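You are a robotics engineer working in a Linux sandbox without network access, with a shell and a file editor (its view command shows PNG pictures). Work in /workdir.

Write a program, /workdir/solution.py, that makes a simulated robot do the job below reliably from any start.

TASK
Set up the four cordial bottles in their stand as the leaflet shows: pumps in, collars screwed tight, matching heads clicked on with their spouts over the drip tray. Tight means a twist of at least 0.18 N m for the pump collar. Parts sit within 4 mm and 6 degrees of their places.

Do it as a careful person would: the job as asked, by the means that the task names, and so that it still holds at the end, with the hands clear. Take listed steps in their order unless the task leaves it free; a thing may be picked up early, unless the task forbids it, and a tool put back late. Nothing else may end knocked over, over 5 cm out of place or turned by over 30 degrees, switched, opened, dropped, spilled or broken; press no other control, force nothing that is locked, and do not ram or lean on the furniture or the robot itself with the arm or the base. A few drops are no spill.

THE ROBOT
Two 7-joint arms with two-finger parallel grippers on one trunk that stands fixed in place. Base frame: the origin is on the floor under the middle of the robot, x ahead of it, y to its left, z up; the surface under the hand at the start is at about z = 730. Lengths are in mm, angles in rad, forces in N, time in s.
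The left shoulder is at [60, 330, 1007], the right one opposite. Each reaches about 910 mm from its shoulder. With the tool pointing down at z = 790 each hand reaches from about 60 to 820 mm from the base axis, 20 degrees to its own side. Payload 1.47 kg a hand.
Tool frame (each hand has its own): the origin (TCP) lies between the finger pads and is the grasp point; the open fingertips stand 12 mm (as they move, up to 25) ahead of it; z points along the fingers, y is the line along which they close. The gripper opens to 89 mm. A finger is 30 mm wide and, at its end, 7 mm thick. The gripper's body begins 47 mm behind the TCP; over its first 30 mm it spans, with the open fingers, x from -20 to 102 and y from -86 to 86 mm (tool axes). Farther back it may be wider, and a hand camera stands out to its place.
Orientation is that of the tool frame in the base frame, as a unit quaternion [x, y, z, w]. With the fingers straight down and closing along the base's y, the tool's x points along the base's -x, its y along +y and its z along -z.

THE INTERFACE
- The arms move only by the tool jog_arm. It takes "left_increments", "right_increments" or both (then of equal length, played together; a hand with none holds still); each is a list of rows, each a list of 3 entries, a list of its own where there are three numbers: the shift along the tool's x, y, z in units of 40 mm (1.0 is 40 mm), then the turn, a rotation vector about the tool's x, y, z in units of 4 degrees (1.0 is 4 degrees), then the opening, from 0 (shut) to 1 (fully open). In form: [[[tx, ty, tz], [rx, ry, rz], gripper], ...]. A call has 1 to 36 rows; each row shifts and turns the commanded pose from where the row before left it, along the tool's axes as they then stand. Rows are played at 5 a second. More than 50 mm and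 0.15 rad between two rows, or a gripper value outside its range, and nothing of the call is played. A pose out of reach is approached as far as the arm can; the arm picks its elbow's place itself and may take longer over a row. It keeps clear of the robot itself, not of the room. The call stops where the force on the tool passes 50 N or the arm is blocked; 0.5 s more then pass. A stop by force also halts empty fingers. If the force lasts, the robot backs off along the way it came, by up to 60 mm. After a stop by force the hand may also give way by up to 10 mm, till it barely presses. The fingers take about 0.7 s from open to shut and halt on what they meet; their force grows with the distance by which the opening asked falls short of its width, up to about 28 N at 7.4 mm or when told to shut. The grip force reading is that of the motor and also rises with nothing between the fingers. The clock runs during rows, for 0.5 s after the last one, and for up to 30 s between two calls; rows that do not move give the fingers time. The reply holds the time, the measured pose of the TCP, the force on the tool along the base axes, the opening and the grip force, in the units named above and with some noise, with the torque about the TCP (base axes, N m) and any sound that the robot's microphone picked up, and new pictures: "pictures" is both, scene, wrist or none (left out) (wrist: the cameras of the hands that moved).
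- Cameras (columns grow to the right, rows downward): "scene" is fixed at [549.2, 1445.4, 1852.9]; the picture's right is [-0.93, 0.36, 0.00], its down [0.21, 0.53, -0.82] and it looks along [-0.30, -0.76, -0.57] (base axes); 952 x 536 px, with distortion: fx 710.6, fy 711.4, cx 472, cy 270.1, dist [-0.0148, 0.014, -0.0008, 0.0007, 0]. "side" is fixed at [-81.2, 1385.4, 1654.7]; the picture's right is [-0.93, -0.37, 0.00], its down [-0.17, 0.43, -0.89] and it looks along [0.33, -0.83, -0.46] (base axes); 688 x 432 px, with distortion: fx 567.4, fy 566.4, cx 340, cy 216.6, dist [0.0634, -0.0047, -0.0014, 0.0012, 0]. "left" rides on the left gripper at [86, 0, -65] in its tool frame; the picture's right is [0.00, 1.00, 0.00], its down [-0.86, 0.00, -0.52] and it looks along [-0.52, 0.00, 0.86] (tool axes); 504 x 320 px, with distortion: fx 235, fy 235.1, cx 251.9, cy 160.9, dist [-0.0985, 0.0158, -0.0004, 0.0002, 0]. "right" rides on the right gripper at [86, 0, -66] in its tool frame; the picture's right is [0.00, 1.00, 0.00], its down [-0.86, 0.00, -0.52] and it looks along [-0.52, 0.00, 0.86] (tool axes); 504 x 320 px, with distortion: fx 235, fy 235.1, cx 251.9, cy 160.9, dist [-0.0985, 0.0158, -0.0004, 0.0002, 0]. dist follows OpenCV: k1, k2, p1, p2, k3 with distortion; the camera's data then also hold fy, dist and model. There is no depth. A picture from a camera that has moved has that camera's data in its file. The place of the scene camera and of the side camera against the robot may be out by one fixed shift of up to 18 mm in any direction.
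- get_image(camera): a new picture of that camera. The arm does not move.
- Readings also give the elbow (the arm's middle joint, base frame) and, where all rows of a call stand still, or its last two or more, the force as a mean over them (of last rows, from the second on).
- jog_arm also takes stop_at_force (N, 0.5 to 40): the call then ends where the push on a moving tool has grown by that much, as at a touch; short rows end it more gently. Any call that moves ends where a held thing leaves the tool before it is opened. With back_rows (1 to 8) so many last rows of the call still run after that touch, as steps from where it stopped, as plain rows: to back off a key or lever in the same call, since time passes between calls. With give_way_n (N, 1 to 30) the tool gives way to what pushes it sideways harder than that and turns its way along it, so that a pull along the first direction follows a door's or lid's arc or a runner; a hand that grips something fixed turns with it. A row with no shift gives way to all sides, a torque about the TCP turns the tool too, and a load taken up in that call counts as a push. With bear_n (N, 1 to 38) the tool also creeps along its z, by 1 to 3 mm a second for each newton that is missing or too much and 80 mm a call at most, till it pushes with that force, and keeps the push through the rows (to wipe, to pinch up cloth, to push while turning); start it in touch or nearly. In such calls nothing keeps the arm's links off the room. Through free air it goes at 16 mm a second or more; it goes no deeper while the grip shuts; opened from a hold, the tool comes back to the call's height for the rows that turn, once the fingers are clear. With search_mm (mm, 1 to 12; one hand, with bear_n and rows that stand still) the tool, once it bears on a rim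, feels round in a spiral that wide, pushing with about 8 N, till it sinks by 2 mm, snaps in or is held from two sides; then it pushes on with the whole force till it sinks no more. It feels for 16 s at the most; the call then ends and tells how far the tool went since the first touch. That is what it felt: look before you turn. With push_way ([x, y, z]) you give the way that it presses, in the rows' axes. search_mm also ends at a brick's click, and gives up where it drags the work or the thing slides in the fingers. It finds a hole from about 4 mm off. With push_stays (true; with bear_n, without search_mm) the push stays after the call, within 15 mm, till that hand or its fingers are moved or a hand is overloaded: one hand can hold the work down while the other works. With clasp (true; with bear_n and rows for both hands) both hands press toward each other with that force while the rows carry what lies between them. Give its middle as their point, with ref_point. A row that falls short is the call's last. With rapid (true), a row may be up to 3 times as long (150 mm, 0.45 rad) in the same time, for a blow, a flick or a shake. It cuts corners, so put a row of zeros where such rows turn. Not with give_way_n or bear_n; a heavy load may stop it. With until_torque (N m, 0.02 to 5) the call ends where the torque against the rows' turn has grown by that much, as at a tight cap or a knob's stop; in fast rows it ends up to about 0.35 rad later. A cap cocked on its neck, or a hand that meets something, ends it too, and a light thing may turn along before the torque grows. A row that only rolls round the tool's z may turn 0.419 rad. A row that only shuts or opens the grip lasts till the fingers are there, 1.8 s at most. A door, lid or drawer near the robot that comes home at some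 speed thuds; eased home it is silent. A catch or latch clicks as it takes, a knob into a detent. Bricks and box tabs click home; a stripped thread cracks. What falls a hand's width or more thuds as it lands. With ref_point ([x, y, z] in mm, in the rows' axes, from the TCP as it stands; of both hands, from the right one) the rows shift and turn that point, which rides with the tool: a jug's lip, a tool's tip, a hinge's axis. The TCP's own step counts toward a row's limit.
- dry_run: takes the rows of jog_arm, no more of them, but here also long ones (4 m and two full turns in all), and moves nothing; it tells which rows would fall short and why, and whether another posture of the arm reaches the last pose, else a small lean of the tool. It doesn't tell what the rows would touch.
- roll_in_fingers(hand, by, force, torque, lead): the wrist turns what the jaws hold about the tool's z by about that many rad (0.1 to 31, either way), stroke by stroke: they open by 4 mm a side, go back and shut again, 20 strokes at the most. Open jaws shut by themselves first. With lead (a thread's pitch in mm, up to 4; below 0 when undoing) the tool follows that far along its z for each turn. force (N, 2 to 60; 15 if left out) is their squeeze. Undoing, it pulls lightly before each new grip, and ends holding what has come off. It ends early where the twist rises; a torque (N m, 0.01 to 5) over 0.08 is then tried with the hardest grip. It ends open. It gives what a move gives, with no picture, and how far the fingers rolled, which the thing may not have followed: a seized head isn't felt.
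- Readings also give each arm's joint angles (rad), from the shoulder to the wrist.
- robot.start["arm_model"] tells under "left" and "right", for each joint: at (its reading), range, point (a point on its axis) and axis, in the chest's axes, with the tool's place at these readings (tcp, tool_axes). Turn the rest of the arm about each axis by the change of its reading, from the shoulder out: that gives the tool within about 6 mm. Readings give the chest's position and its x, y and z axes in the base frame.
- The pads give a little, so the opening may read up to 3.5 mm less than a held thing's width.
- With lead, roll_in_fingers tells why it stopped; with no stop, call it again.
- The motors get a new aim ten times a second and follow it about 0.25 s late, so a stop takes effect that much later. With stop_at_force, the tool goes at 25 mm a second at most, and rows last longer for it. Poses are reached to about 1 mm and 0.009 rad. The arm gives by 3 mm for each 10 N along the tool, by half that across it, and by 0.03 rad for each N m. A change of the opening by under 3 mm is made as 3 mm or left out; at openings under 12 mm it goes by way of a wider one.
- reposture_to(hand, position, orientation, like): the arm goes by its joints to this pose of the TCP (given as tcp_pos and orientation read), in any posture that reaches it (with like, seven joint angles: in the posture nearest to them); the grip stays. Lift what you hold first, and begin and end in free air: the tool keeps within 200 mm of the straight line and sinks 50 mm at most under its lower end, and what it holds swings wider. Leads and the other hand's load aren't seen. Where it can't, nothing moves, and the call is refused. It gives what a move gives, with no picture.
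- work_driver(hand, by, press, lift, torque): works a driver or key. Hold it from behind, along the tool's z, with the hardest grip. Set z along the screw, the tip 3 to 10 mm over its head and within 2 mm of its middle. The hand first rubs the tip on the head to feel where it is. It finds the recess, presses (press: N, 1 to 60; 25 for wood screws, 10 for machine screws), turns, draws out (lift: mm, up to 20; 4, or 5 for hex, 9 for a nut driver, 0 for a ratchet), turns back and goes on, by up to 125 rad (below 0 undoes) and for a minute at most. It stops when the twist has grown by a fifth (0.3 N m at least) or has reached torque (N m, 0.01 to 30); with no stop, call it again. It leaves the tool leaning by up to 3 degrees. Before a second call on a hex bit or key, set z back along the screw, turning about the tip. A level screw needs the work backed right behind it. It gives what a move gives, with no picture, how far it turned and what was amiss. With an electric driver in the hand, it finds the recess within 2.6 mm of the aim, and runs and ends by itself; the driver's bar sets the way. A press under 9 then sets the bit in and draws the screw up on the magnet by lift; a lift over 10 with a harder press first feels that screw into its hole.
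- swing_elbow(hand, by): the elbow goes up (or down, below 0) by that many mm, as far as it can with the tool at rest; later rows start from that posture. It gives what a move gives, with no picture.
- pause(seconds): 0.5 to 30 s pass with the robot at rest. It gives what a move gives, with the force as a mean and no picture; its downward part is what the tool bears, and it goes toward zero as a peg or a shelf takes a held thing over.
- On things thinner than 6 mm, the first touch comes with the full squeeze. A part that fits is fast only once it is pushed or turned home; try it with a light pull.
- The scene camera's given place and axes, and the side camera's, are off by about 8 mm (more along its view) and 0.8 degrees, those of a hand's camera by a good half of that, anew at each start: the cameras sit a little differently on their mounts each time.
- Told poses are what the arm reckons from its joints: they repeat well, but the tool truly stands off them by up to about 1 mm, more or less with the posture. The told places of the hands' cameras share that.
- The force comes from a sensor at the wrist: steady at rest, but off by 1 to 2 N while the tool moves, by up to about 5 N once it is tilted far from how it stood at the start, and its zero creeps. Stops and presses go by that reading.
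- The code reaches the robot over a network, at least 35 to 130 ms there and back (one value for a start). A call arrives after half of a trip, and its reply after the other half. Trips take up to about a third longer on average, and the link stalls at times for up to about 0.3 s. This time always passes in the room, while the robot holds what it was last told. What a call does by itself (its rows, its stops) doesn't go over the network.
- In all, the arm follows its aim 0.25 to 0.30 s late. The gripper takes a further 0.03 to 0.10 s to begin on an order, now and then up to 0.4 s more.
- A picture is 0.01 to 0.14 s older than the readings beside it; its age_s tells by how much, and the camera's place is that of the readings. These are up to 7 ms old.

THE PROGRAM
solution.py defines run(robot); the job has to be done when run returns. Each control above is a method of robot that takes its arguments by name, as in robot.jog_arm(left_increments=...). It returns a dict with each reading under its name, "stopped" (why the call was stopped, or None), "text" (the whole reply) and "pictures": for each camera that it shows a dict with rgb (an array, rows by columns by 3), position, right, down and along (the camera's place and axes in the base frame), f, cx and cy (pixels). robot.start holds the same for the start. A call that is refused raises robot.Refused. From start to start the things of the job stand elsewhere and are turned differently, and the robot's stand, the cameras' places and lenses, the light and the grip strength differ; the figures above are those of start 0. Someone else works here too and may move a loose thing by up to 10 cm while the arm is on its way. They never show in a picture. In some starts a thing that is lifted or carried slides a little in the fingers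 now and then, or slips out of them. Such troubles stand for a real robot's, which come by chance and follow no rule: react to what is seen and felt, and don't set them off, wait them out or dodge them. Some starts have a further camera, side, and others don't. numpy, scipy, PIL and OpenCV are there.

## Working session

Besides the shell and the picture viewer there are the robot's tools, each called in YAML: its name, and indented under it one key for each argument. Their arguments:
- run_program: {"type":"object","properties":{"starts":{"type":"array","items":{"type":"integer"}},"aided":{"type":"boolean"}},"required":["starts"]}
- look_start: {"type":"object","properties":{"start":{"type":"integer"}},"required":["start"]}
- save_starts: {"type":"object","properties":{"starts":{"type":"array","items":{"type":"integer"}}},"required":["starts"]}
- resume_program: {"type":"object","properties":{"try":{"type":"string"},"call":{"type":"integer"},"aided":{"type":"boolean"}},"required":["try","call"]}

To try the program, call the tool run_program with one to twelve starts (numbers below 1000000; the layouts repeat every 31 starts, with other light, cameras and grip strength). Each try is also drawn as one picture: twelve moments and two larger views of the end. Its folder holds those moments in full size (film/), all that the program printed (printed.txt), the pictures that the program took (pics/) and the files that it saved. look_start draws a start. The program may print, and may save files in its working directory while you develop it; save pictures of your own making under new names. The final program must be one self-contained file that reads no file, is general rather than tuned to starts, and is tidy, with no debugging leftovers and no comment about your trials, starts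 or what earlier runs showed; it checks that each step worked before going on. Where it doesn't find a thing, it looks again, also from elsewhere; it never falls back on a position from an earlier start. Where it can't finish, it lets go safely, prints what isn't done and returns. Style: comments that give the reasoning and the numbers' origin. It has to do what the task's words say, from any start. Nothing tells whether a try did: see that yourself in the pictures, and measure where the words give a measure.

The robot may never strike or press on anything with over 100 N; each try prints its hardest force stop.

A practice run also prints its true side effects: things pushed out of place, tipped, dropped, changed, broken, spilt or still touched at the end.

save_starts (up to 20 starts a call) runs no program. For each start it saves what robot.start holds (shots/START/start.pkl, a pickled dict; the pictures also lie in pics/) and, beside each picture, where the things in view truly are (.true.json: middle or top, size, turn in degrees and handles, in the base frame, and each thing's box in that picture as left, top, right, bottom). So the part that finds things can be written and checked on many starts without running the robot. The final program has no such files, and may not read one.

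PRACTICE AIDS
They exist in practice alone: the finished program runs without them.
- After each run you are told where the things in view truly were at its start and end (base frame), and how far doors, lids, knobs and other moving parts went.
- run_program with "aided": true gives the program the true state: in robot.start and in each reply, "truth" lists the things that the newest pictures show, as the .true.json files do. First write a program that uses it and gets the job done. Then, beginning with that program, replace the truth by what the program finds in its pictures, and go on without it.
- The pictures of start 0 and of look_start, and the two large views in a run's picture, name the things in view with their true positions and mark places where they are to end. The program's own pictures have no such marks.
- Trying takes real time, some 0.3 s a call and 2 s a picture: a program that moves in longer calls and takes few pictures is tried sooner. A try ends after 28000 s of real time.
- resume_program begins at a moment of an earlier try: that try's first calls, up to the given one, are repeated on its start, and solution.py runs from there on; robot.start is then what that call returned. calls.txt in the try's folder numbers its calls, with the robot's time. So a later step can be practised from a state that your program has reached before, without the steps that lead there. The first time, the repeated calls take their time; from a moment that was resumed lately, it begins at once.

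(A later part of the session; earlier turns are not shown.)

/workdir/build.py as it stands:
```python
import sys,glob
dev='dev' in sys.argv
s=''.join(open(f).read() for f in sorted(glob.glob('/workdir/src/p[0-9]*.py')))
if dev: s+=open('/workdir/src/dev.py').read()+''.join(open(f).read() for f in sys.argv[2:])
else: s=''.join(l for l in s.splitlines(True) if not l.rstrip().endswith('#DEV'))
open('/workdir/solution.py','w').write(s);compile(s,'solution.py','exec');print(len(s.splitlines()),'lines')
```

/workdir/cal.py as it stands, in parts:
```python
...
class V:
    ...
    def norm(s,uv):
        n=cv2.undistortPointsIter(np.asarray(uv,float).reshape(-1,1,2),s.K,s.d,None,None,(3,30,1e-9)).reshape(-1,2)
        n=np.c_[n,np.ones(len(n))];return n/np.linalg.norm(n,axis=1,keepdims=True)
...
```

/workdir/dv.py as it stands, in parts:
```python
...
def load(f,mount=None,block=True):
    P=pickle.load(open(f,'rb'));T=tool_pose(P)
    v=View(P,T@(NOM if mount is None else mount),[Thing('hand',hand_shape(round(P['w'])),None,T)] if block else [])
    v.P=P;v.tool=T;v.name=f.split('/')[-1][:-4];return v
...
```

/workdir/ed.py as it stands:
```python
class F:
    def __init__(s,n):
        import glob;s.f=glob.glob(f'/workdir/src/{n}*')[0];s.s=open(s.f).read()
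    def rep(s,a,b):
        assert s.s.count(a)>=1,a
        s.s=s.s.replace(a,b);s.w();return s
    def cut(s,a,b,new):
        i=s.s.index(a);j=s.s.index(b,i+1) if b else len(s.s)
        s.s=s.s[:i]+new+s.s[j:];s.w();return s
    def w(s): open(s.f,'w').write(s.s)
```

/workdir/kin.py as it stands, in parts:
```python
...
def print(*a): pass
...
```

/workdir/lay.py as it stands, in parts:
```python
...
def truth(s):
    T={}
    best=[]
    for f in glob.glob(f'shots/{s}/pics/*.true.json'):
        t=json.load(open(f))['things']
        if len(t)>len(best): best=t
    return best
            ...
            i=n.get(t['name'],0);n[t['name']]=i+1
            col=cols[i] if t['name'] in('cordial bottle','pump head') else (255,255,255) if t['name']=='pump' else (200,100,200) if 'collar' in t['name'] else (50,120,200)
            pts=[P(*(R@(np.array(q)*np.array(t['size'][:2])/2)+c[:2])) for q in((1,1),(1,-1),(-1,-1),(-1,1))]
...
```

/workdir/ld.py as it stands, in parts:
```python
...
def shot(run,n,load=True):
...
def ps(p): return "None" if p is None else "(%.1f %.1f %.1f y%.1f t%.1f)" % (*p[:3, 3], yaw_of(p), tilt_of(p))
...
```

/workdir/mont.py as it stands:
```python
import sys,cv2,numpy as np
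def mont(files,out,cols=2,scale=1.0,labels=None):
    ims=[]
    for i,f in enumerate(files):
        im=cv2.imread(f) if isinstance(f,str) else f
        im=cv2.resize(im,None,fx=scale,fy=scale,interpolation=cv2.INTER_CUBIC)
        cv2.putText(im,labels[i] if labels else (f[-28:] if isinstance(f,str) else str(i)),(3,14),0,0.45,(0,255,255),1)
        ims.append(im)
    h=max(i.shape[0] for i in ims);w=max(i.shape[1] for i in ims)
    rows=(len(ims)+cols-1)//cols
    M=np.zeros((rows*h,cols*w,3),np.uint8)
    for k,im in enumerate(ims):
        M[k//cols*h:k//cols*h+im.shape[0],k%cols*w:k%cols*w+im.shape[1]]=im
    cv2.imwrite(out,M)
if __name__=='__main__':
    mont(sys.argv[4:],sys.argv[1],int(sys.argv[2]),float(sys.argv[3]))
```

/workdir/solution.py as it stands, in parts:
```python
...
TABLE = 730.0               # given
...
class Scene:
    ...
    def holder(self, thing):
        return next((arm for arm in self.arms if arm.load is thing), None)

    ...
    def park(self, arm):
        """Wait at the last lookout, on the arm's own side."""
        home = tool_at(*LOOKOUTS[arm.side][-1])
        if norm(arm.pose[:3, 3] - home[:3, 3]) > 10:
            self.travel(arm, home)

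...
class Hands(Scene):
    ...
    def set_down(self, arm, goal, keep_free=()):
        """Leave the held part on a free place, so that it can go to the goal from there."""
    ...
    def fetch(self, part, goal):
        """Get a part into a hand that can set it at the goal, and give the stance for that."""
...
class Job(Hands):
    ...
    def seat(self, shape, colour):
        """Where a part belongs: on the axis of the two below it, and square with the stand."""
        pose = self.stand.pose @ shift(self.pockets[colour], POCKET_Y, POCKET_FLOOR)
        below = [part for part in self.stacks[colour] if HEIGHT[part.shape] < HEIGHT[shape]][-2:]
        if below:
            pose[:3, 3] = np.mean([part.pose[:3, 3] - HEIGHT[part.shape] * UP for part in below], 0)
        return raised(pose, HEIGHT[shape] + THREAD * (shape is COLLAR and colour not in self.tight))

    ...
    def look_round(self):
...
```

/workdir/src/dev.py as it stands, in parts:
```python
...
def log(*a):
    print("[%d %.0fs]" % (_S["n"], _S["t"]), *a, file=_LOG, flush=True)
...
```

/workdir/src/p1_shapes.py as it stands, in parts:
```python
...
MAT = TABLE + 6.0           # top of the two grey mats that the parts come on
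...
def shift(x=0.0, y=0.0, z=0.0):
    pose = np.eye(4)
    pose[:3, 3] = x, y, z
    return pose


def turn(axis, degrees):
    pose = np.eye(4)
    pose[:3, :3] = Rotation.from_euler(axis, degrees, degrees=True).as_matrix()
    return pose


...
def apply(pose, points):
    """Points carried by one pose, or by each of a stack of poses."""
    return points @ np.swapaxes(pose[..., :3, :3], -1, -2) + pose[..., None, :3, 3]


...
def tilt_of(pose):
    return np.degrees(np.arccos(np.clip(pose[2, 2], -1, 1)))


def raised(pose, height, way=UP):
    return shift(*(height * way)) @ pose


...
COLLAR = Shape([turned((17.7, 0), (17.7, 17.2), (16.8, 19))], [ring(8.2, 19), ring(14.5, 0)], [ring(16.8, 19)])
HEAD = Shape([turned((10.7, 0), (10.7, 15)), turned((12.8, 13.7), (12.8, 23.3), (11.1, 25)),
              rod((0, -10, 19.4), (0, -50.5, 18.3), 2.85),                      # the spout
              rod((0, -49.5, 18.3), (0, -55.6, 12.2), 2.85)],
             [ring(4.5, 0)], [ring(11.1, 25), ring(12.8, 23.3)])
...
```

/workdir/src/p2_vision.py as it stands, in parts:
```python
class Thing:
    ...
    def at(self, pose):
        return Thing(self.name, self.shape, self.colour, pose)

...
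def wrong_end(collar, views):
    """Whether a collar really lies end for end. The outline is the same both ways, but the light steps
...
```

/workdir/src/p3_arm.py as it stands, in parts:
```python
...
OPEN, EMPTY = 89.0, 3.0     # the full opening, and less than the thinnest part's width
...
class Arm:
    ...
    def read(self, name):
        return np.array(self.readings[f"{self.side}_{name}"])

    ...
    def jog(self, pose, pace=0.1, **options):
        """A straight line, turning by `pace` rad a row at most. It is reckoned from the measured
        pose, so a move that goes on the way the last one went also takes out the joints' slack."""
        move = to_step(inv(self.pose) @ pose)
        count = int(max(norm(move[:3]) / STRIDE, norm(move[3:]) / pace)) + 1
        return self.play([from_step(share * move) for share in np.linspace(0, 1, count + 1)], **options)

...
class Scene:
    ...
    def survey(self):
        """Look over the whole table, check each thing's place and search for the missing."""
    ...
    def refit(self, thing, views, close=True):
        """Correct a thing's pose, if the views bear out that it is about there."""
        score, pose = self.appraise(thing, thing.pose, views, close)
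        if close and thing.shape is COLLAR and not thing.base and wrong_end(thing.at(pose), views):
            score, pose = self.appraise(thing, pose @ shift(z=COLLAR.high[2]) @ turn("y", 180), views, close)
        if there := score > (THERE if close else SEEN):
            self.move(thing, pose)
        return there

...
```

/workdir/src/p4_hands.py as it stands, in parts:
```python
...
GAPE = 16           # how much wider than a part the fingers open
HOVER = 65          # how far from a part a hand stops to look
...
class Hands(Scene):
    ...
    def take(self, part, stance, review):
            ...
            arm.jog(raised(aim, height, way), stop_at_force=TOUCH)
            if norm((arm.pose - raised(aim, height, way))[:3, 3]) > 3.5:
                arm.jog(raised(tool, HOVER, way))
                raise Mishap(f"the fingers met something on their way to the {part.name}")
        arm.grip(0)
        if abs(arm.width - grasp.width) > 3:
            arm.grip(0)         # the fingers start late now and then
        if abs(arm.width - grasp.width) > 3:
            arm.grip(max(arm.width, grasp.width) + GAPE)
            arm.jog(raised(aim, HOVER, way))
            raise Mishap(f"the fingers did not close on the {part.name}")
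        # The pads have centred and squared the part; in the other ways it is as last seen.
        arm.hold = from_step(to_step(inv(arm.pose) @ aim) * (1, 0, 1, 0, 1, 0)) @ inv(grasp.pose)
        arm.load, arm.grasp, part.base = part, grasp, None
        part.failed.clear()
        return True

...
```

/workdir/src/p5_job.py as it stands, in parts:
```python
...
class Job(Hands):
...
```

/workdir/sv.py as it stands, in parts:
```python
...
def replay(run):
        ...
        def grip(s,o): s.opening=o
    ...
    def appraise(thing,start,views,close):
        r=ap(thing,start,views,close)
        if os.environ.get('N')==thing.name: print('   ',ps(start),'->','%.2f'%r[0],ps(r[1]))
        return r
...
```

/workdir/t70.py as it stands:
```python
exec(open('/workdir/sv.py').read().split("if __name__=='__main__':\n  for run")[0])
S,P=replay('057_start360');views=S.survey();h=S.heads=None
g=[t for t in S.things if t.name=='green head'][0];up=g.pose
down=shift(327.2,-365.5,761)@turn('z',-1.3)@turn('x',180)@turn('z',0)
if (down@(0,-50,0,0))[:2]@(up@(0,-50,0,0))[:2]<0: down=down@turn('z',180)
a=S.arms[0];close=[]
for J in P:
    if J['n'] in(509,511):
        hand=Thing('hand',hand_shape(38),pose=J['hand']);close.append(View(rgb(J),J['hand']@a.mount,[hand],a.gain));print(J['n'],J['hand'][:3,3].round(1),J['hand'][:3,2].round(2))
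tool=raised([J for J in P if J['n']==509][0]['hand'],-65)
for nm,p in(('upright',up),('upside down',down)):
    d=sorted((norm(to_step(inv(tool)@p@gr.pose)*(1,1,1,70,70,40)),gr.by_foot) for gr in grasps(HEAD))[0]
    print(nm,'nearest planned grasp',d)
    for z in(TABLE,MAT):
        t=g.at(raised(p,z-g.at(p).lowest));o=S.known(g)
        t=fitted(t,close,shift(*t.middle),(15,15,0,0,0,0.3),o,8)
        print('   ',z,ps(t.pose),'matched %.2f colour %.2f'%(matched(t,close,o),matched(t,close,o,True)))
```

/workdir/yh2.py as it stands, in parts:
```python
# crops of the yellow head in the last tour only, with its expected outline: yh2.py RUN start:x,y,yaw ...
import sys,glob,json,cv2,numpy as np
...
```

```bash
cd /workdir && cat > t71.py <<'E'
# close looks at heads: the right way up against the wrong one, at the believed level and at the other level
exec(open('/workdir/ld.py').read().split('if __name__')[0])
H=pickle.load(open('v/heads.pkl','rb'));part=int(sys.argv[1])
H=[h for h in H if h[3]>170]+[h for h in H if 15<h[3]<170]+[h for h in H if h[3]<5][::3]
FLIP=shift(z=25)@turn('y',180)
for k,(i,run,ns,tb,tt) in enumerate(H):
    if k%2!=part: continue
    V=[shot(run,n) for n in ns[:2]];S=Job.__new__(Job);S.arms=[];S.things=V[0].T;S.stand,S.rack,S.leaflet=S.things[:3];t=S.things[i];p0=t.pose;row=[]
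    for views in (V[:1],V):
        t.pose=p0;a,pa=S.appraise(t,t.pose,views,True);b,pb=S.appraise(t,pa@FLIP,views,True)
        # begun from the wrong belief, 6 mm off in level
        t.pose=raised(pb,6 if t.at(pb).lowest<MAT-3 else -6);c,pc=S.appraise(t,t.pose,views,True);d,pd=S.appraise(t,pc@FLIP,views,True)
        row.append('%.2f %+.2f | %.2f %+.2f'%(a,a-b,d,d-c))
    print(run,ns[0],t.colour,tb,tt,'  ||  '.join(row),flush=True)
E
(timeout 560 python3 t71.py 0 > v/h0.txt 2>&1 &); timeout 560 python3 t71.py 1 > v/h1.txt 2>&1; sleep 3; cat v/h0.txt v/h1.txt | wc -l; cat v/h0.txt v/h1.txt | awk '$4>5'; cat v/h0.txt v/h1.txt | awk '$4<5' | sort -k7,7g | head -14;echo; cat v/h0.txt v/h1.txt | awk '$4<5' | sort -k10,10g | head -14
```

```text
142
021_start160 758 red 180 180 0.56 +0.05 | 0.50 +0.06  ||  0.56 +0.05 | 0.50 +0.10
023_start200 558 teal 180 180 0.55 +0.08 | 0.54 +0.11  ||  0.55 +0.08 | 0.55 +0.13
023_start208 529 green 180 180 0.57 +0.07 | 0.57 +0.18  ||  0.55 +0.09 | 0.55 +0.09
024_start220 472 green 180 180 0.59 +0.12 | 0.48 +0.10  ||  0.61 +0.17 | 0.61 +0.30
028_start251 520 green 180 180 0.59 +0.14 | 0.50 +0.13  ||  0.62 +0.19 | 0.62 +0.27
041_start35 909 teal 180 180 0.49 +0.08 | 0.49 +0.07  ||  0.47 +0.08 | 0.47 +0.19
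041_start36 618 red 180 180 0.50 +0.07 | 0.43 +0.08  ||  0.53 +0.12 | 0.53 +0.22
041_start57 378 teal 180 180 0.51 +0.03 | 0.43 +0.06  ||  0.48 +0.02 | 0.42 +0.09
023_start193 406 green 27 29 0.49 +0.17 | 0.51 +0.24  ||  0.49 +0.16 | 0.53 +0.29
024_start224 362 teal 26 0 0.35 +0.13 | 0.29 -0.12  ||  0.48 +0.18 | 0.48 +0.18
025_start203 612 red 80 80 0.61 +0.31 | 0.51 +0.29  ||  0.64 +0.32 | 0.38 +0.08
029_start35 611 green 19 18 0.61 +0.17 | 0.62 +0.14  ||  0.64 +0.18 | 0.61 +0.09
030_start55 798 red 82 73 0.40 +0.25 | 0.39 +0.26  ||  0.45 +0.27 | 0.31 +0.15
041_start35 438 red 149 81 0.26 +0.05 | 0.25 +0.05  ||  0.27 +0.05 | 0.29 +0.07
041_start35 577 red 82 81 0.53 +0.24 | 0.53 +0.30  ||  0.53 +0.22 | 0.53 +0.26
041_start50 348 red 93 89 0.35 +0.21 | 0.30 +0.10  ||  0.33 +0.17 | 0.33 +0.16
041_start50 422 red 90 89 0.44 +0.06 | 0.41 +0.05  ||  0.48 +0.09 | 0.46 +0.10
041_start55 919 red 82 None 0.09 -0.02 | 0.09 -0.04  ||  0.08 +0.01 | 0.07 -0.04
023_start189 479 green 180 180 0.52 +0.13 | 0.52 +0.22  ||  0.54 +0.18 | 0.54 +0.26
023_start208 420 green 180 180 0.52 +0.03 | 0.43 +0.06  ||  0.26 +0.01 | 0.22 +0.04
023_start212 462 red 180 180 0.42 +0.04 | 0.38 +0.04  ||  0.43 +0.04 | 0.36 +0.04
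024_start239 688 green 180 180 0.47 +0.04 | 0.47 +0.14  ||  0.49 +0.07 | 0.49 +0.21
029_start35 744 green 180 180 0.53 +0.03 | 0.41 -0.02  ||  0.56 +0.11 | 0.43 +0.05
041_start36 312 red 180 180 0.50 +0.05 | 0.44 +0.09  ||  0.51 +0.08 | 0.51 +0.20
041_start50 810 teal 180 180 0.43 +0.06 | 0.43 +0.06  ||  0.42 +0.08 | 0.42 +0.08
023_start190 401 green 21 18 0.64 +0.19 | 0.62 +0.04  ||  0.67 +0.18 | 0.66 +0.15
024_start221 398 green 19 18 0.60 +0.21 | 0.60 +0.16  ||  0.65 +0.21 | 0.59 +0.08
024_start224 407 green 27 29 0.45 +0.13 | 0.48 +0.23  ||  0.45 +0.14 | 0.46 +0.22
028_start255 588 green 26 29 0.50 +0.17 | 0.54 +0.24  ||  0.51 +0.16 | 0.56 +0.27
030_start54 812 yellow 82 None 0.46 +0.23 | 0.37 +0.16  ||  0.43 +0.21 | 0.32 +0.11
040_start274 66 teal 153 150 0.54 +0.33 | 0.43 +0.26  ||  0.50 +0.31 | 0.38 +0.24
041_start35 479 red 136 81 0.31 +0.10 | 0.39 +0.17  ||  0.45 +0.26 | 0.42 +0.23
041_start46 1357 red 81 81 0.50 +0.14 | 0.59 +0.26  ||  0.52 +0.19 | 0.51 +0.27
041_start50 385 red 91 89 0.33 +0.18 | 0.29 +0.08  ||  0.32 +0.16 | 0.30 +0.11
041_start55 839 red 82 None 0.09 -0.01 | 0.10 -0.02  ||  0.09 -0.01 | 0.10 -0.02
041_start57 805 teal 28 26 0.48 +0.21 | 0.47 +0.25  ||  0.49 +0.21 | 0.48 +0.28
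030_start61 295 yellow 0 None 0.33 +0.04 | 0.45 +0.14  ||  0.35 +0.08 | 0.41 +0.13
021_start167 569 green 0 0 0.49 +0.06 | 0.44 +0.08  ||  0.50 +0.10 | 0.39 +0.01
020_start125 356 yellow 0 None 0.44 +0.08 | 0.33 +0.03  ||  0.46 +0.11 | 0.32 +0.02
024_start227 479 teal 0 0 0.46 +0.08 | 0.35 +0.04  ||  0.46 +0.07 | 0.35 +0.04
020_start129 483 yellow 0 None 0.53 +0.09 | 0.53 +0.18  ||  0.57 +0.13 | 0.57 +0.24
021_start170 679 teal 0 0 0.42 +0.09 | 0.33 +0.02  ||  0.43 +0.09 | 0.31 +0.02
023_start196 610 yellow 0 None 0.42 +0.09 | 0.46 +0.09  ||  0.48 +0.12 | 0.44 +0.08
023_start212 385 teal 0 0 0.43 +0.09 | 0.32 +0.03  ||  0.45 +0.09 | 0.33 +0.05
028_start203 468 teal 0 0 0.44 +0.09 | 0.44 +0.14  ||  0.45 +0.07 | 0.45 +0.15
020_start148 403 teal 0 0 0.48 +0.10 | 0.38 +0.07  ||  0.51 +0.13 | 0.37 +0.06
021_start170 566 teal 0 0 0.42 +0.10 | 0.34 +0.05  ||  0.46 +0.15 | 0.34 +0.05
023_start195 468 red 0 0 0.59 +0.10 | 0.59 +0.18  ||  0.62 +0.14 | 0.62 +0.19
023_start196 486 teal 0 0 0.45 +0.10 | 0.35 +0.08  ||  0.45 +0.09 | 0.33 +0.04
024_start226 376 teal 0 0 0.46 +0.10 | 0.35 +0.07  ||  0.51 +0.11 | 0.51 +0.21

021_start163 546 yellow 0 None 0.49 +0.12 | 0.33 +0.02  ||  0.51 +0.15 | 0.51 +0.24
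021_start170 679 teal 0 0 0.42 +0.09 | 0.33 +0.02  ||  0.43 +0.09 | 0.31 +0.02
020_start125 356 yellow 0 None 0.44 +0.08 | 0.33 +0.03  ||  0.46 +0.11 | 0.32 +0.02
021_start163 437 yellow 0 None 0.49 +0.14 | 0.33 +0.03  ||  0.55 +0.18 | 0.55 +0.26
023_start190 493 yellow 0 None 0.51 +0.12 | 0.34 +0.03  ||  0.54 +0.16 | 0.54 +0.25
023_start212 385 teal 0 0 0.43 +0.09 | 0.32 +0.03  ||  0.45 +0.09 | 0.33 +0.05
029_start36 800 yellow 0 None 0.48 +0.10 | 0.33 +0.03  ||  0.47 +0.12 | 0.32 +0.03
030_start54 768 green 0 0 0.45 +0.11 | 0.34 +0.03  ||  0.48 +0.12 | 0.35 +0.03
024_start227 479 teal 0 0 0.46 +0.08 | 0.35 +0.04  ||  0.46 +0.07 | 0.35 +0.04
028_start238 631 yellow 0 None 0.57 +0.11 | 0.43 +0.04  ||  0.59 +0.14 | 0.59 +0.23
020_start143 358 teal 0 0 0.42 +0.12 | 0.35 +0.05  ||  0.44 +0.13 | 0.40 +0.07
021_start170 566 teal 0 0 0.42 +0.10 | 0.34 +0.05  ||  0.46 +0.15 | 0.34 +0.05
023_start215 372 red 0 0 0.52 +0.19 | 0.42 +0.05  ||  0.55 +0.23 | 0.55 +0.21
024_start221 360 teal 0 0 0.41 +0.12 | 0.34 +0.05  ||  0.45 +0.18 | 0.45 +0.20
```

```bash
cd /workdir && python3 - <<'E'
from ed import F
F('p3').rep('''        """Correct a thing's pose, if the views bear out that it is about there."""
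        score, pose = self.appraise(thing, thing.pose, views, close)
        if close and thing.shape is COLLAR and not thing.base and wrong_end(thing.at(pose), views):
            score, pose = self.appraise(thing, pose @ shift(z=COLLAR.high[2]) @ turn("y", 180), views, close)
''','''        """Correct a thing's pose, if the views bear out that it is about there. From afar, a loose
        collar or head looks much the same either way up, so that is left to close views."""
        score, pose = self.appraise(thing, thing.pose, views, close)
        if close and thing.shape in (COLLAR, HEAD) and not thing.base:
            flipped = self.appraise(thing, pose @ shift(z=thing.shape.high[2]) @ turn("y", 180), views, close)
            # A head's outline agrees by 0.02 to 0.2 better the right way up.
            if wrong_end(thing.at(pose), views) if thing.shape is COLLAR else flipped[0] > score + 0.01:
                score, pose = flipped
''')
F('p4').rep('''            arm.grip(max(arm.width, grasp.width) + GAPE)
            arm.jog(raised(aim, HOVER, way))
''','''            if arm.width > EMPTY:       # shut fingertips may rest on the part, and would drag it as they open
                arm.grip(max(arm.width, grasp.width) + GAPE)
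            arm.jog(raised(aim, HOVER, way))
''')
E
cat > t72.py <<'E'
exec(open('/workdir/t70.py').read().split("tool=raised")[0])
for views in (close[:1],close):
    g.pose=down;print(S.refit(g,views),ps(down),'->',ps(g.pose))
    g.pose=up;print(S.refit(g,views),ps(up),'->',ps(g.pose))
E
python3 t72.py; ls -d runs/0{27,31,35,42,45,51,57}_*/pics 2>/dev/null | wc -l; grep -n "def truth" -A8 lay.py
```

```text
509 [ 328.  -363.2  845.8] [-0.01 -0.26 -0.97]
511 [ 326.9 -363.8  808.8] [-0.01 -0.26 -0.97]
True (327.2 -365.5 761.0 y-1.3 t180.0) -> (327.1 -367.9 736.0 y177.4 t0.0)
True (327.2 -365.8 730.0 y177.8 t0.0) -> (327.4 -365.4 730.0 y177.6 t0.0)
True (327.2 -365.5 761.0 y-1.3 t180.0) -> (327.0 -368.1 736.0 y177.5 t0.0)
True (327.2 -365.8 730.0 y177.8 t0.0) -> (327.4 -365.6 730.0 y177.6 t0.0)
12
3:def truth(s):
4-    T={}
5-    best=[]
6-    for f in glob.glob(f'shots/{s}/pics/*.true.json'):
7-        t=json.load(open(f))['things']
8-        if len(t)>len(best): best=t
9-    return best
10-if __name__=='__main__':
11-    ims=[]
```

```bash
cd /workdir && cat > t73.py <<'E'
exec(open('/workdir/ld.py').read().split('if __name__')[0])
H=pickle.load(open('v/heads.pkl','rb'));C=collections.Counter()
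for i,run,ns,tb,tt in H:
    if tt is None or not(tb<5 or tb>175): continue
    D=pickle.load(open(f'runs/{run}/s{ns[-1]:04d}.pkl','rb'));p=D['things'][i];c=apply(p,np.array([(0,-22.5,12.5)]))[0]
    tr=[t for t in D['truth'] if t['name']=='pump head' and norm(np.subtract(t['centre'],c))<12]
    if tr:
        e=round((c[2]-tr[0]['centre'][2])/3)*3;C[e]+=1
        if abs(e)>3: print(run,ns,e,ps(p))
print(C)
E
python3 t73.py; cat > t74.py <<'E'
# first surveys of final-build runs against the layouts' truth
exec(open('/workdir/sv.py').read().split("if __name__=='__main__':\n  for run")[0])
from lay import truth
for run in sys.argv[1:]:
    S,P=replay(run);views=S.survey();T=truth(int(run.split('start')[1])%31);bad=[]
    for t in S.things[3:]:
        if t.pose is None: bad.append(t.name+' none');continue
        c=apply(t.pose,np.array([(0,-22.5*(t.shape is HEAD),t.shape.high[2]/2)]))[0]
        r=min(T,key=lambda r:norm(np.subtract(r['centre'],c)));e=c-r['centre']
        if t.name!='yellow head' and (norm(e[:2])>5 or abs(e[2])>3 or abs(tilt_of(t.pose)-r['tilt'])>12): bad.append('%s %s t%.0f/%s'%(t.name,e.round(),tilt_of(t.pose),r['tilt']))
    print(run,'further' if S.further else '',bad,flush=True)
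E
(timeout 500 python3 t74.py 057_start{359,361,362,363,364,365} > v/s0.txt 2>&1 &); timeout 500 python3 t74.py 057_start{366,367,368,369,370} > v/s1.txt 2>&1; sleep 40; cat v/s0.txt v/s1.txt
```

```text
Counter({0: 246, 3: 1})
057_start359  []
057_start361  []
057_start362  []
057_start363  []
057_start364  []
057_start366  ['green head [-1. -0.  3.] t172/0']
057_start367  []
057_start368  []
057_start369  []
057_start370  []
```

```bash
cd /workdir && cat v/s0.txt | tail -1; (N="green head" SRC=src_bak_051 python3 sv.py 057_start366 057_start360 | grep -v "bottle\|collar\|pump\|leaflet\|stand" | awk '/->/{if($7+0<0.36)next}1' > v/s0.txt 2>&1 &); N="green head" python3 sv.py 057_start366 | grep -v "bottle\|collar\|pump\|leaflet\|stand" | awk '/->/{if($7+0<0.36)next}1'; sleep 45; echo OLD; cat v/s0.txt; diff <(sed -n '/^def settle/,/^# ---/p' src_bak_051/p2_vision.py) <(sed -n '/^def settle/,/^# ---/p' src/p2_vision.py)
```

```text
057_start365  []
    (412.9 -381.6 733.0 y147.0 t0.0) -> 0.40 (412.9 -380.1 730.0 y145.6 t0.0)
    (412.9 -381.5 758.0 y-33.2 t180.0) -> 0.40 (414.9 -381.2 756.2 y-33.2 t172.4)
    (414.9 -381.2 756.2 y-33.2 t172.4) -> 0.40 (414.8 -381.3 756.3 y-33.2 t172.2)
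057_start366 
   teal head (460.3 -221.1 736.0 y170.6 t0.0) low 736 agr 0.49
   green head (414.8 -381.3 756.3 y-33.2 t172.2) low 730 agr 0.40
   red head (402.4 -263.2 736.0 y167.8 t0.0) low 736 agr 0.49
   yellow head (556.4 -280.5 736.0 y134.1 t0.0) low 736 agr 0.48
OLD
3c3
<     makes 11 degrees or more; a fit within 7 degrees of a plain rest is levelled. Pictures
---
>     makes 11 to 22 degrees; a fit within 7 degrees of a plain rest is levelled. Pictures
10c10,11
<         part.pose = raised(part.pose, (MAT if part is level and part.lowest > TABLE + 3 else TABLE) - part.lowest)
---
>         on_mat = part.lowest > TABLE + 3 and not 7 <= tipped < 30
>         part.pose = raised(part.pose, (MAT if on_mat else TABLE) - part.lowest)
```

```bash
cd /workdir && sleep 20; cat v/s0.txt; pgrep -af sv.py
```

```text
    (412.9 -381.6 733.0 y147.0 t0.0) -> 0.40 (412.9 -380.1 730.0 y145.6 t0.0)
    (412.9 -381.5 758.0 y-33.2 t180.0) -> 0.40 (414.9 -381.2 756.2 y-33.2 t172.4)
    (414.9 -381.2 756.2 y-33.2 t172.4) -> 0.40 (414.8 -381.3 756.3 y-33.2 t172.2)
057_start366 
   teal head (460.3 -221.1 736.0 y170.6 t0.0) low 736 agr 0.49
   green head (414.8 -381.3 756.3 y-33.2 t172.2) low 730 agr 0.40
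   red head (402.4 -263.2 736.0 y167.8 t0.0) low 736 agr 0.49
   yellow head (556.4 -280.5 736.0 y134.1 t0.0) low 736 agr 0.48
    (326.0 -368.7 733.0 y173.8 t0.0) -> 0.47 (327.1 -365.8 730.0 y177.6 t0.0)
    (321.9 -372.7 758.0 y-6.5 t180.0) -> 0.47 (327.2 -365.5 761.0 y-1.3 t180.0)
    (306.7 -367.2 743.8 y123.5 t82.1) -> 0.38 (311.1 -366.4 739.5 y167.1 t62.8)
    (327.1 -365.8 730.0 y177.6 t0.0) -> 0.51 (327.2 -365.8 730.0 y177.8 t0.0)
057_start360 
   teal head (342.5 -217.3 736.0 y82.2 t0.0) low 736 agr 0.57
   green head (327.2 -365.8 730.0 y177.8 t0.0) low 730 agr 0.51
   red head (360.2 -134.2 736.0 y122.3 t0.0) low 736 agr 0.61
   yellow head (421.1 -296.4 736.0 y-3.6 t0.0) low 736 agr 0.57
```

```bash
cd /workdir && cat > x_flip.py <<'E'


# practice only: every head is believed to be the other way up (and on the other level), then fetched and set down
def _dwork(J):
    J.look_round(); res = []
    for k, (c, head) in enumerate(J.heads.items()):
        try:
            was = tilt_of(head.pose); flip = head.pose @ shift(z=25) @ turn("y", 180)
            other = TABLE + MAT - head.lowest if k % 2 and head.lowest < MAT + 1 else head.lowest
            head.pose = raised(flip, other - head.at(flip).lowest); notes = []
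            for _ in range(4):
                try:
                    J.fetch(head, J.seat(HEAD, c)); break
                except Mishap as m:
                    log("MISHAP", m); notes.append(str(m)); J.look_round()
            arm = J.holder(head)
            res.append((c, round(was), bool(arm), round(tilt_of(head.pose)), notes))
            J.set_down(arm, None)
        except Exception as m:
            res.append((c, repr(m))); J.look_round()
    print(res)
Job.work = _dwork
Job.leave = lambda J: [J.park(a) for a in J.arms]
E
python3 build.py dev x_flip.py; sed -n 1,30p src/dev.py | cut -c1-200
```

```text
2249 lines


# ================= DEV ONLY
import pickle, time, traceback
ROUNDS = 4
_LOG = open("log.txt", "w"); _S = {"n": 0, "pic": 0, "t": 0.0, "truth": None, "job": None}
np.set_printoptions(suppress=True, linewidth=200, legacy="1.25")
def log(*a):
    print("[%d %.0fs]" % (_S["n"], _S["t"]), *a, file=_LOG, flush=True)
def ps(p):
    return "None" if p is None else "(%.1f %.1f %.1f y%.1f t%.1f)" % (*p[:3, 3], yaw_of(p), tilt_of(p))
def st(p):
    s = to_step(p); return "[%.1f %.1f %.1f | %.1f %.1f %.1f]" % (*s[:3], *np.degrees(s[3:]))
def terr(thing):
    names = {STAND: "bottle stand", BOTTLE: "cordial bottle", PUMP: "pump", COLLAR: "pump collar", HEAD: "pump head"}
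    T = [t for t in _S["truth"] or [] if t["name"] == names.get(thing.shape)]
    if not T: return ""
    c = apply(thing.pose, np.array([(0, -22.5 * (thing.shape is HEAD), thing.shape.high[2] / 2)]))[0]
    t = min(T, key=lambda t: norm(c - t["centre"]))
    return "ERR %s tilt %d" % ((c - t["centre"]).round(1), t["tilt"]) if norm(c - t["centre"]) < 40 else "ERR far"
def overlay(v, t, others, size=300):
    pts = outline(t, v, others)[0]
    px = v.project(pts if len(pts) > 5 else apply(t.pose, t.shape.points)); lo, hi = px.min(0), px.max(0)
    s = min(max(hi - lo) * 1.15 + 24, 600); c0 = (lo + hi) / 2 - s / 2; k = size / s
    im = cv2.warpAffine(np.clip(v.rgb[:, :, ::-1], 0, 1) ** 0.75, np.array([[k, 0, -k * c0[0]], [0, k, -k * c0[1]]]), (size, size), flags=cv2.INTER_CUBIC)
    im = np.uint8(np.clip(im, 0, 1) * 255)
    for q in (v.project(pts) - c0) * k:
        cv2.circle(im, tuple(np.int32(np.clip(q, -1e4, 1e4) * 16).tolist()), 8, (255, 0, 255), -1, cv2.LINE_AA, 4)
    return im
def dev_fit(tag, part, g, scores, views, others):
```

run_program:
  starts: [360,366,3,22,26,7]
  aided: true

```text
start 360: the program ran to its end; ended at 338 s after 149 calls; force stops 0; side effects: none; picture: runs/060_start360/film.png
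truly, at the start (base frame, mm): bottle stand middle [469.0, 78.0, 758.0], turned -89.0 degrees; cordial bottle middle [403.0, 504.0, 807.0], turned 85.0 degrees; pump middle [600.0, -137.0, 825.0], turned -90.0 degrees; cordial bottle middle [396.0, 406.0, 807.0], turned -14.0 degrees; pump middle [600.0, -199.0, 825.0], turned -90.0 degrees; cordial bottle middle [359.0, 317.0, 807.0], turned 1.0 degrees; pump middle [600.0, -261.0, 825.0], turned -90.0 degrees; cordial bottle middle [505.0, 397.0, 807.0], turned 88.0 degrees; pump middle [600.0, -323.0, 825.0], turned -90.0 degrees; pump collar middle [536.0, -142.0, 745.0], turned -23.0 degrees; pump head middle [366.0, -219.0, 748.0], turned 83.0 degrees; pump collar middle [460.0, -141.0, 745.0], turned 132.0 degrees; pump head middle [329.0, -341.0, 742.0], turned 178.0 degrees; pump collar middle [517.0, -261.0, 745.0], turned 109.0 degrees; pump head middle [380.0, -121.0, 748.0], turned 123.0 degrees; pump collar middle [549.0, -322.0, 745.0], turned 178.0 degrees
truly, at the end (base frame, mm): bottle stand middle [469.0, 78.0, 758.0], turned -89.0 degrees; cordial bottle middle [403.0, 504.0, 807.0], turned 85.0 degrees; pump middle [600.0, -137.0, 825.0], turned -90.0 degrees; cordial bottle middle [396.0, 406.0, 807.0], turned -14.0 degrees; pump middle [600.0, -199.0, 825.0], turned -90.0 degrees; cordial bottle middle [359.0, 317.0, 807.0], turned 1.0 degrees; pump middle [600.0, -261.0, 825.0], turned -90.0 degrees; cordial bottle middle [505.0, 397.0, 807.0], turned 88.0 degrees; pump middle [600.0, -323.0, 825.0], turned -90.0 degrees; pump collar middle [536.0, -142.0, 745.0], turned -23.0 degrees; pump head middle [448.0, -230.0, 748.0], turned -89.0 degrees; pump collar middle [460.0, -141.0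, 745.0], turned 132.0 degrees; pump head middle [404.0, -197.0, 748.0], turned -44.0 degrees; pump collar middle [517.0, -261.0, 745.0], turned 109.0 degrees; pump head middle [380.0, -122.0, 748.0], turned 122.0 degrees; pump collar middle [549.0, -322.0, 745.0], turned 178.0 degrees
[('teal', 0, True, 0, []), ('green', 0, True, 0, []), ('red', 0, True, 0, []), ('red', "Mishap('the red head may have toppled or rolled where it was set down')"), ('yellow', 0, True, 0, [])]

start 366: the program ran to its end; ended at 288 s after 131 calls; force stops 0; side effects: none; picture: runs/060_start366/film.png
truly, at the start (base frame, mm): bottle stand middle [589.0, 83.0, 758.0], turned -96.0 degrees; cordial bottle middle [592.0, 409.0, 807.0], turned 145.0 degrees; pump middle [650.0, -137.0, 825.0], turned -90.0 degrees; cordial bottle middle [447.0, 354.0, 807.0], turned -70.0 degrees; pump middle [650.0, -199.0, 825.0], turned -90.0 degrees; cordial bottle middle [587.0, 317.0, 807.0], turned -111.0 degrees; pump middle [650.0, -261.0, 825.0], turned -90.0 degrees; cordial bottle middle [402.0, 268.0, 807.0], turned 114.0 degrees; pump middle [650.0, -323.0, 825.0], turned -90.0 degrees; pump collar middle [380.0, -161.0, 743.0], turned 73.0 degrees; pump head middle [466.0, -197.0, 748.0], turned 170.0 degrees; pump collar middle [461.0, -70.0, 739.0], turned -28.0 degrees; pump head middle [427.0, -361.0, 742.0], turned 147.0 degrees; pump collar middle [604.0, -140.0, 745.0], turned -178.0 degrees; pump head middle [408.0, -240.0, 748.0], turned 168.0 degrees; pump collar middle [587.0, -375.0, 744.0], turned -1.0 degrees
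truly, at the end (base frame, mm): bottle stand middle [589.0, 83.0, 758.0], turned -96.0 degrees; cordial bottle middle [592.0, 409.0, 807.0], turned 145.0 degrees; pump middle [650.0, -137.0, 825.0], turned -90.0 degrees; cordial bottle middle [447.0, 354.0, 807.0], turned -70.0 degrees; pump middle [650.0, -199.0, 825.0], turned -90.0 degrees; cordial bottle middle [587.0, 317.0, 807.0], turned -111.0 degrees; pump middle [650.0, -261.0, 825.0], turned -90.0 degrees; cordial bottle middle [402.0, 268.0, 807.0], turned 114.0 degrees; pump middle [650.0, -323.0, 825.0], turned -90.0 degrees; pump collar middle [380.0, -161.0, 743.0], turned 73.0 degrees; pump head middle [497.0, -177.0, 748.0], turned -96.0 degrees; pump collar middle [461.0, -70.0, 739.0], turned -28.0 degrees; pump head middle [518.0, -253.0, 748.0], turned -5.0 degrees; pump collar middle [604.0, -140.0, 745.0], turned -178.0 degrees; pump head middle [518.0, -352.0, 748.0], turned -5.0 degrees; pump collar middle [587.0, -375.0, 744.0], turned -1.0 degrees
[('teal', 0, True, 0, []), ('green', 0, True, 0, []), ('red', 0, True, 0, []), ('yellow', 0, True, 0, [])]

start 3: the program ran to its end; ended at 463 s after 217 calls; force stops 0; side effects: pb head green on the floor; picture: runs/060_start3/film.png
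truly, at the start (base frame, mm): bottle stand middle [620.0, -19.0, 758.0], turned -94.0 degrees; cordial bottle middle [645.0, 342.0, 807.0], turned -93.0 degrees; pump middle [700.0, -237.0, 825.0], turned -90.0 degrees; cordial bottle middle [438.0, 314.0, 807.0], turned 59.0 degrees; pump middle [700.0, -299.0, 825.0], turned -90.0 degrees; cordial bottle middle [566.0, 209.0, 807.0], turned -128.0 degrees; pump middle [700.0, -361.0, 825.0], turned -90.0 degrees; cordial bottle middle [470.0, 224.0, 807.0], turned -120.0 degrees; pump middle [700.0, -423.0, 825.0], turned -90.0 degrees; pump collar middle [559.0, -218.0, 745.0], turned -90.0 degrees; pump head middle [648.0, -254.0, 748.0], turned 157.0 degrees; pump collar middle [454.0, -363.0, 745.0], turned -129.0 degrees; pump head middle [422.0, -511.0, 742.0], turned 65.0 degrees; pump collar middle [446.0, -180.0, 743.0], turned -125.0 degrees; pump head middle [533.0, -431.0, 748.0], turned -46.0 degrees; pump collar middle [732.0, -483.0, 743.0], turned -175.0 degrees
truly, at the end (base frame, mm): bottle stand middle [620.0, -19.0, 758.0], turned -94.0 degrees; cordial bottle middle [645.0, 342.0, 807.0], turned -93.0 degrees; pump middle [700.0, -237.0, 825.0], turned -90.0 degrees; cordial bottle middle [438.0, 314.0, 807.0], turned 59.0 degrees; pump middle [700.0, -299.0, 825.0], turned -90.0 degrees; cordial bottle middle [566.0, 209.0, 807.0], turned -128.0 degrees; pump middle [700.0, -361.0, 825.0], turned -90.0 degrees; cordial bottle middle [470.0, 224.0, 807.0], turned -120.0 degrees; pump middle [700.0, -423.0, 825.0], turned -90.0 degrees; pump collar middle [559.0, -218.0, 745.0], turned -90.0 degrees; pump head middle [553.0, -345.0, 748.0], turned -49.0 degrees; pump collar middle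 [454.0, -363.0, 745.0], turned -129.0 degrees; pump head middle [-334.0, 618.0, 9.0], turned -139.0 degrees; pump collar middle [446.0, -180.0, 743.0], turned -125.0 degrees; pump head middle [553.0, -445.0, 748.0], turned -49.0 degrees; pump collar middle [732.0, -483.0, 743.0], turned -175.0 degrees
[('teal', 0, True, 0, []), ('green', 180, True, 90, []), ('green', "Mishap('there is no place to set the green head down')"), ('red', 0, True, 0, []), ('yellow', 0, True, 0, [])]

start 22: the program ran to its end; ended at 474 s after 217 calls; force stops 0; side effects: pb head green on the floor; picture: runs/060_start22/film.png
truly, at the start (base frame, mm): bottle stand middle [567.0, 121.0, 758.0], turned -170.0 degrees; cordial bottle middle [638.0, 406.0, 807.0], turned -117.0 degrees; pump middle [700.0, -137.0, 825.0], turned -90.0 degrees; cordial bottle middle [459.0, 471.0, 807.0], turned 29.0 degrees; pump middle [700.0, -199.0, 825.0], turned -90.0 degrees; cordial bottle middle [554.0, 289.0, 807.0], turned -70.0 degrees; pump middle [700.0, -261.0, 825.0], turned -90.0 degrees; cordial bottle middle [464.0, 343.0, 807.0], turned -107.0 degrees; pump middle [700.0, -323.0, 825.0], turned -90.0 degrees; pump collar middle [652.0, -131.0, 745.0], turned 167.0 degrees; pump head middle [502.0, -197.0, 748.0], turned -90.0 degrees; pump collar middle [585.0, -191.0, 745.0], turned 103.0 degrees; pump head middle [559.0, -396.0, 742.0], turned -60.0 degrees; pump collar middle [600.0, -264.0, 745.0], turned -90.0 degrees; pump head middle [548.0, -120.0, 748.0], turned -152.0 degrees; pump collar middle [433.0, -324.0, 744.0], turned -3.0 degrees
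truly, at the end (base frame, mm): bottle stand middle [567.0, 121.0, 758.0], turned -170.0 degrees; cordial bottle middle [638.0, 406.0, 807.0], turned -117.0 degrees; pump middle [700.0, -137.0, 825.0], turned -90.0 degrees; cordial bottle middle [459.0, 471.0, 807.0], turned 29.0 degrees; pump middle [700.0, -199.0, 825.0], turned -90.0 degrees; cordial bottle middle [554.0, 289.0, 807.0], turned -70.0 degrees; pump middle [700.0, -261.0, 825.0], turned -90.0 degrees; cordial bottle middle [464.0, 343.0, 807.0], turned -107.0 degrees; pump middle [700.0, -323.0, 825.0], turned -90.0 degrees; pump collar middle [652.0, -131.0, 745.0], turned 167.0 degrees; pump head middle [533.0, -215.0, 748.0], turned 21.0 degrees; pump collar middle [585.0, -191.0, 745.0], turned 103.0 degrees; pump head middle [333.0, 938.0, 9.0], turned -164.0 degrees; pump collar middle [600.0, -264.0, 745.0], turned -90.0 degrees; pump head middle [503.0, -267.0, 748.0], turned -125.0 degrees; pump collar middle [433.0, -324.0, 744.0], turned -3.0 degrees
[('teal', 0, True, 0, []), ('teal', "Mishap('the teal head has slipped out of the fingers')"), ('green', 180, True, 90, []), ('green', "Mishap('there is no place to set the green head down')"), ('red', 0, True, 0, []), ('yellow', 0, True, 0, [])]

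start 26: the program ran to its end; ended at 341 s after 162 calls; force stops 0; side effects: none; picture: runs/060_start26/film.png
truly, at the start (base frame, mm): bottle stand middle [441.0, 125.0, 758.0], turned -91.0 degrees; cordial bottle middle [441.0, 544.0, 807.0], turned 108.0 degrees; pump middle [550.0, -87.0, 825.0], turned -90.0 degrees; cordial bottle middle [319.0, 526.0, 807.0], turned 49.0 degrees; pump middle [550.0, -149.0, 825.0], turned -90.0 degrees; cordial bottle middle [458.0, 403.0, 807.0], turned 61.0 degrees; pump middle [550.0, -211.0, 825.0], turned -90.0 degrees; cordial bottle middle [303.0, 339.0, 807.0], turned 17.0 degrees; pump middle [550.0, -273.0, 825.0], turned -90.0 degrees; pump collar middle [283.0, -98.0, 744.0], turned -103.0 degrees; pump head middle [352.0, -147.0, 748.0], turned -90.0 degrees; pump collar middle [439.0, -68.0, 745.0], turned 160.0 degrees; pump head middle [275.0, -291.0, 742.0], turned -169.0 degrees; pump collar middle [476.0, -214.0, 745.0], turned 97.0 degrees; pump head middle [289.0, 14.0, 742.0], turned 107.0 degrees; pump collar middle [484.0, -303.0, 745.0], turned -25.0 degrees
truly, at the end (base frame, mm): bottle stand middle [441.0, 125.0, 758.0], turned -91.0 degrees; cordial bottle middle [441.0, 544.0, 807.0], turned 108.0 degrees; pump middle [550.0, -87.0, 825.0], turned -90.0 degrees; cordial bottle middle [319.0, 526.0, 807.0], turned 49.0 degrees; pump middle [550.0, -149.0, 825.0], turned -90.0 degrees; cordial bottle middle [458.0, 403.0, 807.0], turned 61.0 degrees; pump middle [550.0, -211.0, 825.0], turned -90.0 degrees; cordial bottle middle [303.0, 339.0, 807.0], turned 17.0 degrees; pump middle [550.0, -273.0, 825.0], turned -90.0 degrees; pump collar middle [283.0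, -98.0, 744.0], turned -103.0 degrees; pump head middle [397.0, -129.0, 748.0], turned -91.0 degrees; pump collar middle [439.0, -68.0, 745.0], turned 160.0 degrees; pump head middle [492.0, -130.0, 748.0], turned 89.0 degrees; pump collar middle [476.0, -214.0, 745.0], turned 97.0 degrees; pump head middle [349.0, -180.0, 748.0], turned -90.0 degrees; pump collar middle [484.0, -303.0, 745.0], turned -25.0 degrees
[('teal', 0, True, 0, []), ('green', 0, True, 0, []), ('red', 180, True, 88, []), ('yellow', 0, True, 0, [])]

start 7: the program ran to its end; ended at 488 s after 215 calls; force stops 0; side effects: none; picture: runs/060_start7/film.png
truly, at the start (base frame, mm): bottle stand middle [586.0, 208.0, 758.0], turned 173.0 degrees; cordial bottle middle [629.0, 555.0, 807.0], turned -116.0 degrees; pump middle [688.0, -90.0, 825.0], turned -90.0 degrees; cordial bottle middle [425.0, 378.0, 805.0], turned 149.0 degrees; pump middle [689.0, -152.0, 825.0], turned -90.0 degrees; cordial bottle middle [614.0, 430.0, 807.0], turned -58.0 degrees; pump middle [689.0, -214.0, 825.0], turned -90.0 degrees; cordial bottle middle [482.0, 483.0, 807.0], turned -98.0 degrees; pump middle [689.0, -276.0, 825.0], turned -90.0 degrees; pump collar middle [497.0, -165.0, 745.0], turned 32.0 degrees; pump head middle [473.0, -12.0, 742.0], turned -95.0 degrees; pump collar middle [616.0, -158.0, 745.0], turned 101.0 degrees; pump head middle [519.0, -321.0, 743.0], turned -124.0 degrees; pump collar middle [637.0, -88.0, 745.0], turned 81.0 degrees; pump head middle [457.0, -85.0, 748.0], turned 47.0 degrees; pump collar middle [441.0, -281.0, 745.0], turned 73.0 degrees
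truly, at the end (base frame, mm): bottle stand middle [586.0, 208.0, 758.0], turned 173.0 degrees; cordial bottle middle [629.0, 555.0, 807.0], turned -116.0 degrees; pump middle [689.0, -90.0, 825.0], turned -90.0 degrees; cordial bottle middle [425.0, 378.0, 805.0], turned 149.0 degrees; pump middle [689.0, -152.0, 825.0], turned -90.0 degrees; cordial bottle middle [614.0, 430.0, 807.0], turned -58.0 degrees; pump middle [689.0, -214.0, 825.0], turned -90.0 degrees; cordial bottle middle [482.0, 483.0, 807.0], turned -98.0 degrees; pump middle [689.0, -276.0, 825.0], turned -90.0 degrees; pump collar middle [497.0, -165.0, 745.0], turned 32.0 degrees; pump head middle [562.0, -110.0, 748.0], turned 173.0 degrees; pump collar middle [616.0, -158.0, 745.0], turned 101.0 degrees; pump head middle [507.0, -286.0, 745.0], turned -161.0 degrees; pump collar middle [638.0, -88.0, 745.0], turned 81.0 degrees; pump head middle [511.0, -60.0, 748.0], turned 173.0 degrees; pump collar middle [441.0, -281.0, 745.0], turned 73.0 degrees
[('teal', 0, True, 0, ['the teal head is not where it was']), ('green', 26, True, 29, []), ('green', "Mishap('the green head has slipped out of the fingers')"), ('red', 0, True, 0, []), ('yellow', 0, True, 0, [])]
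```

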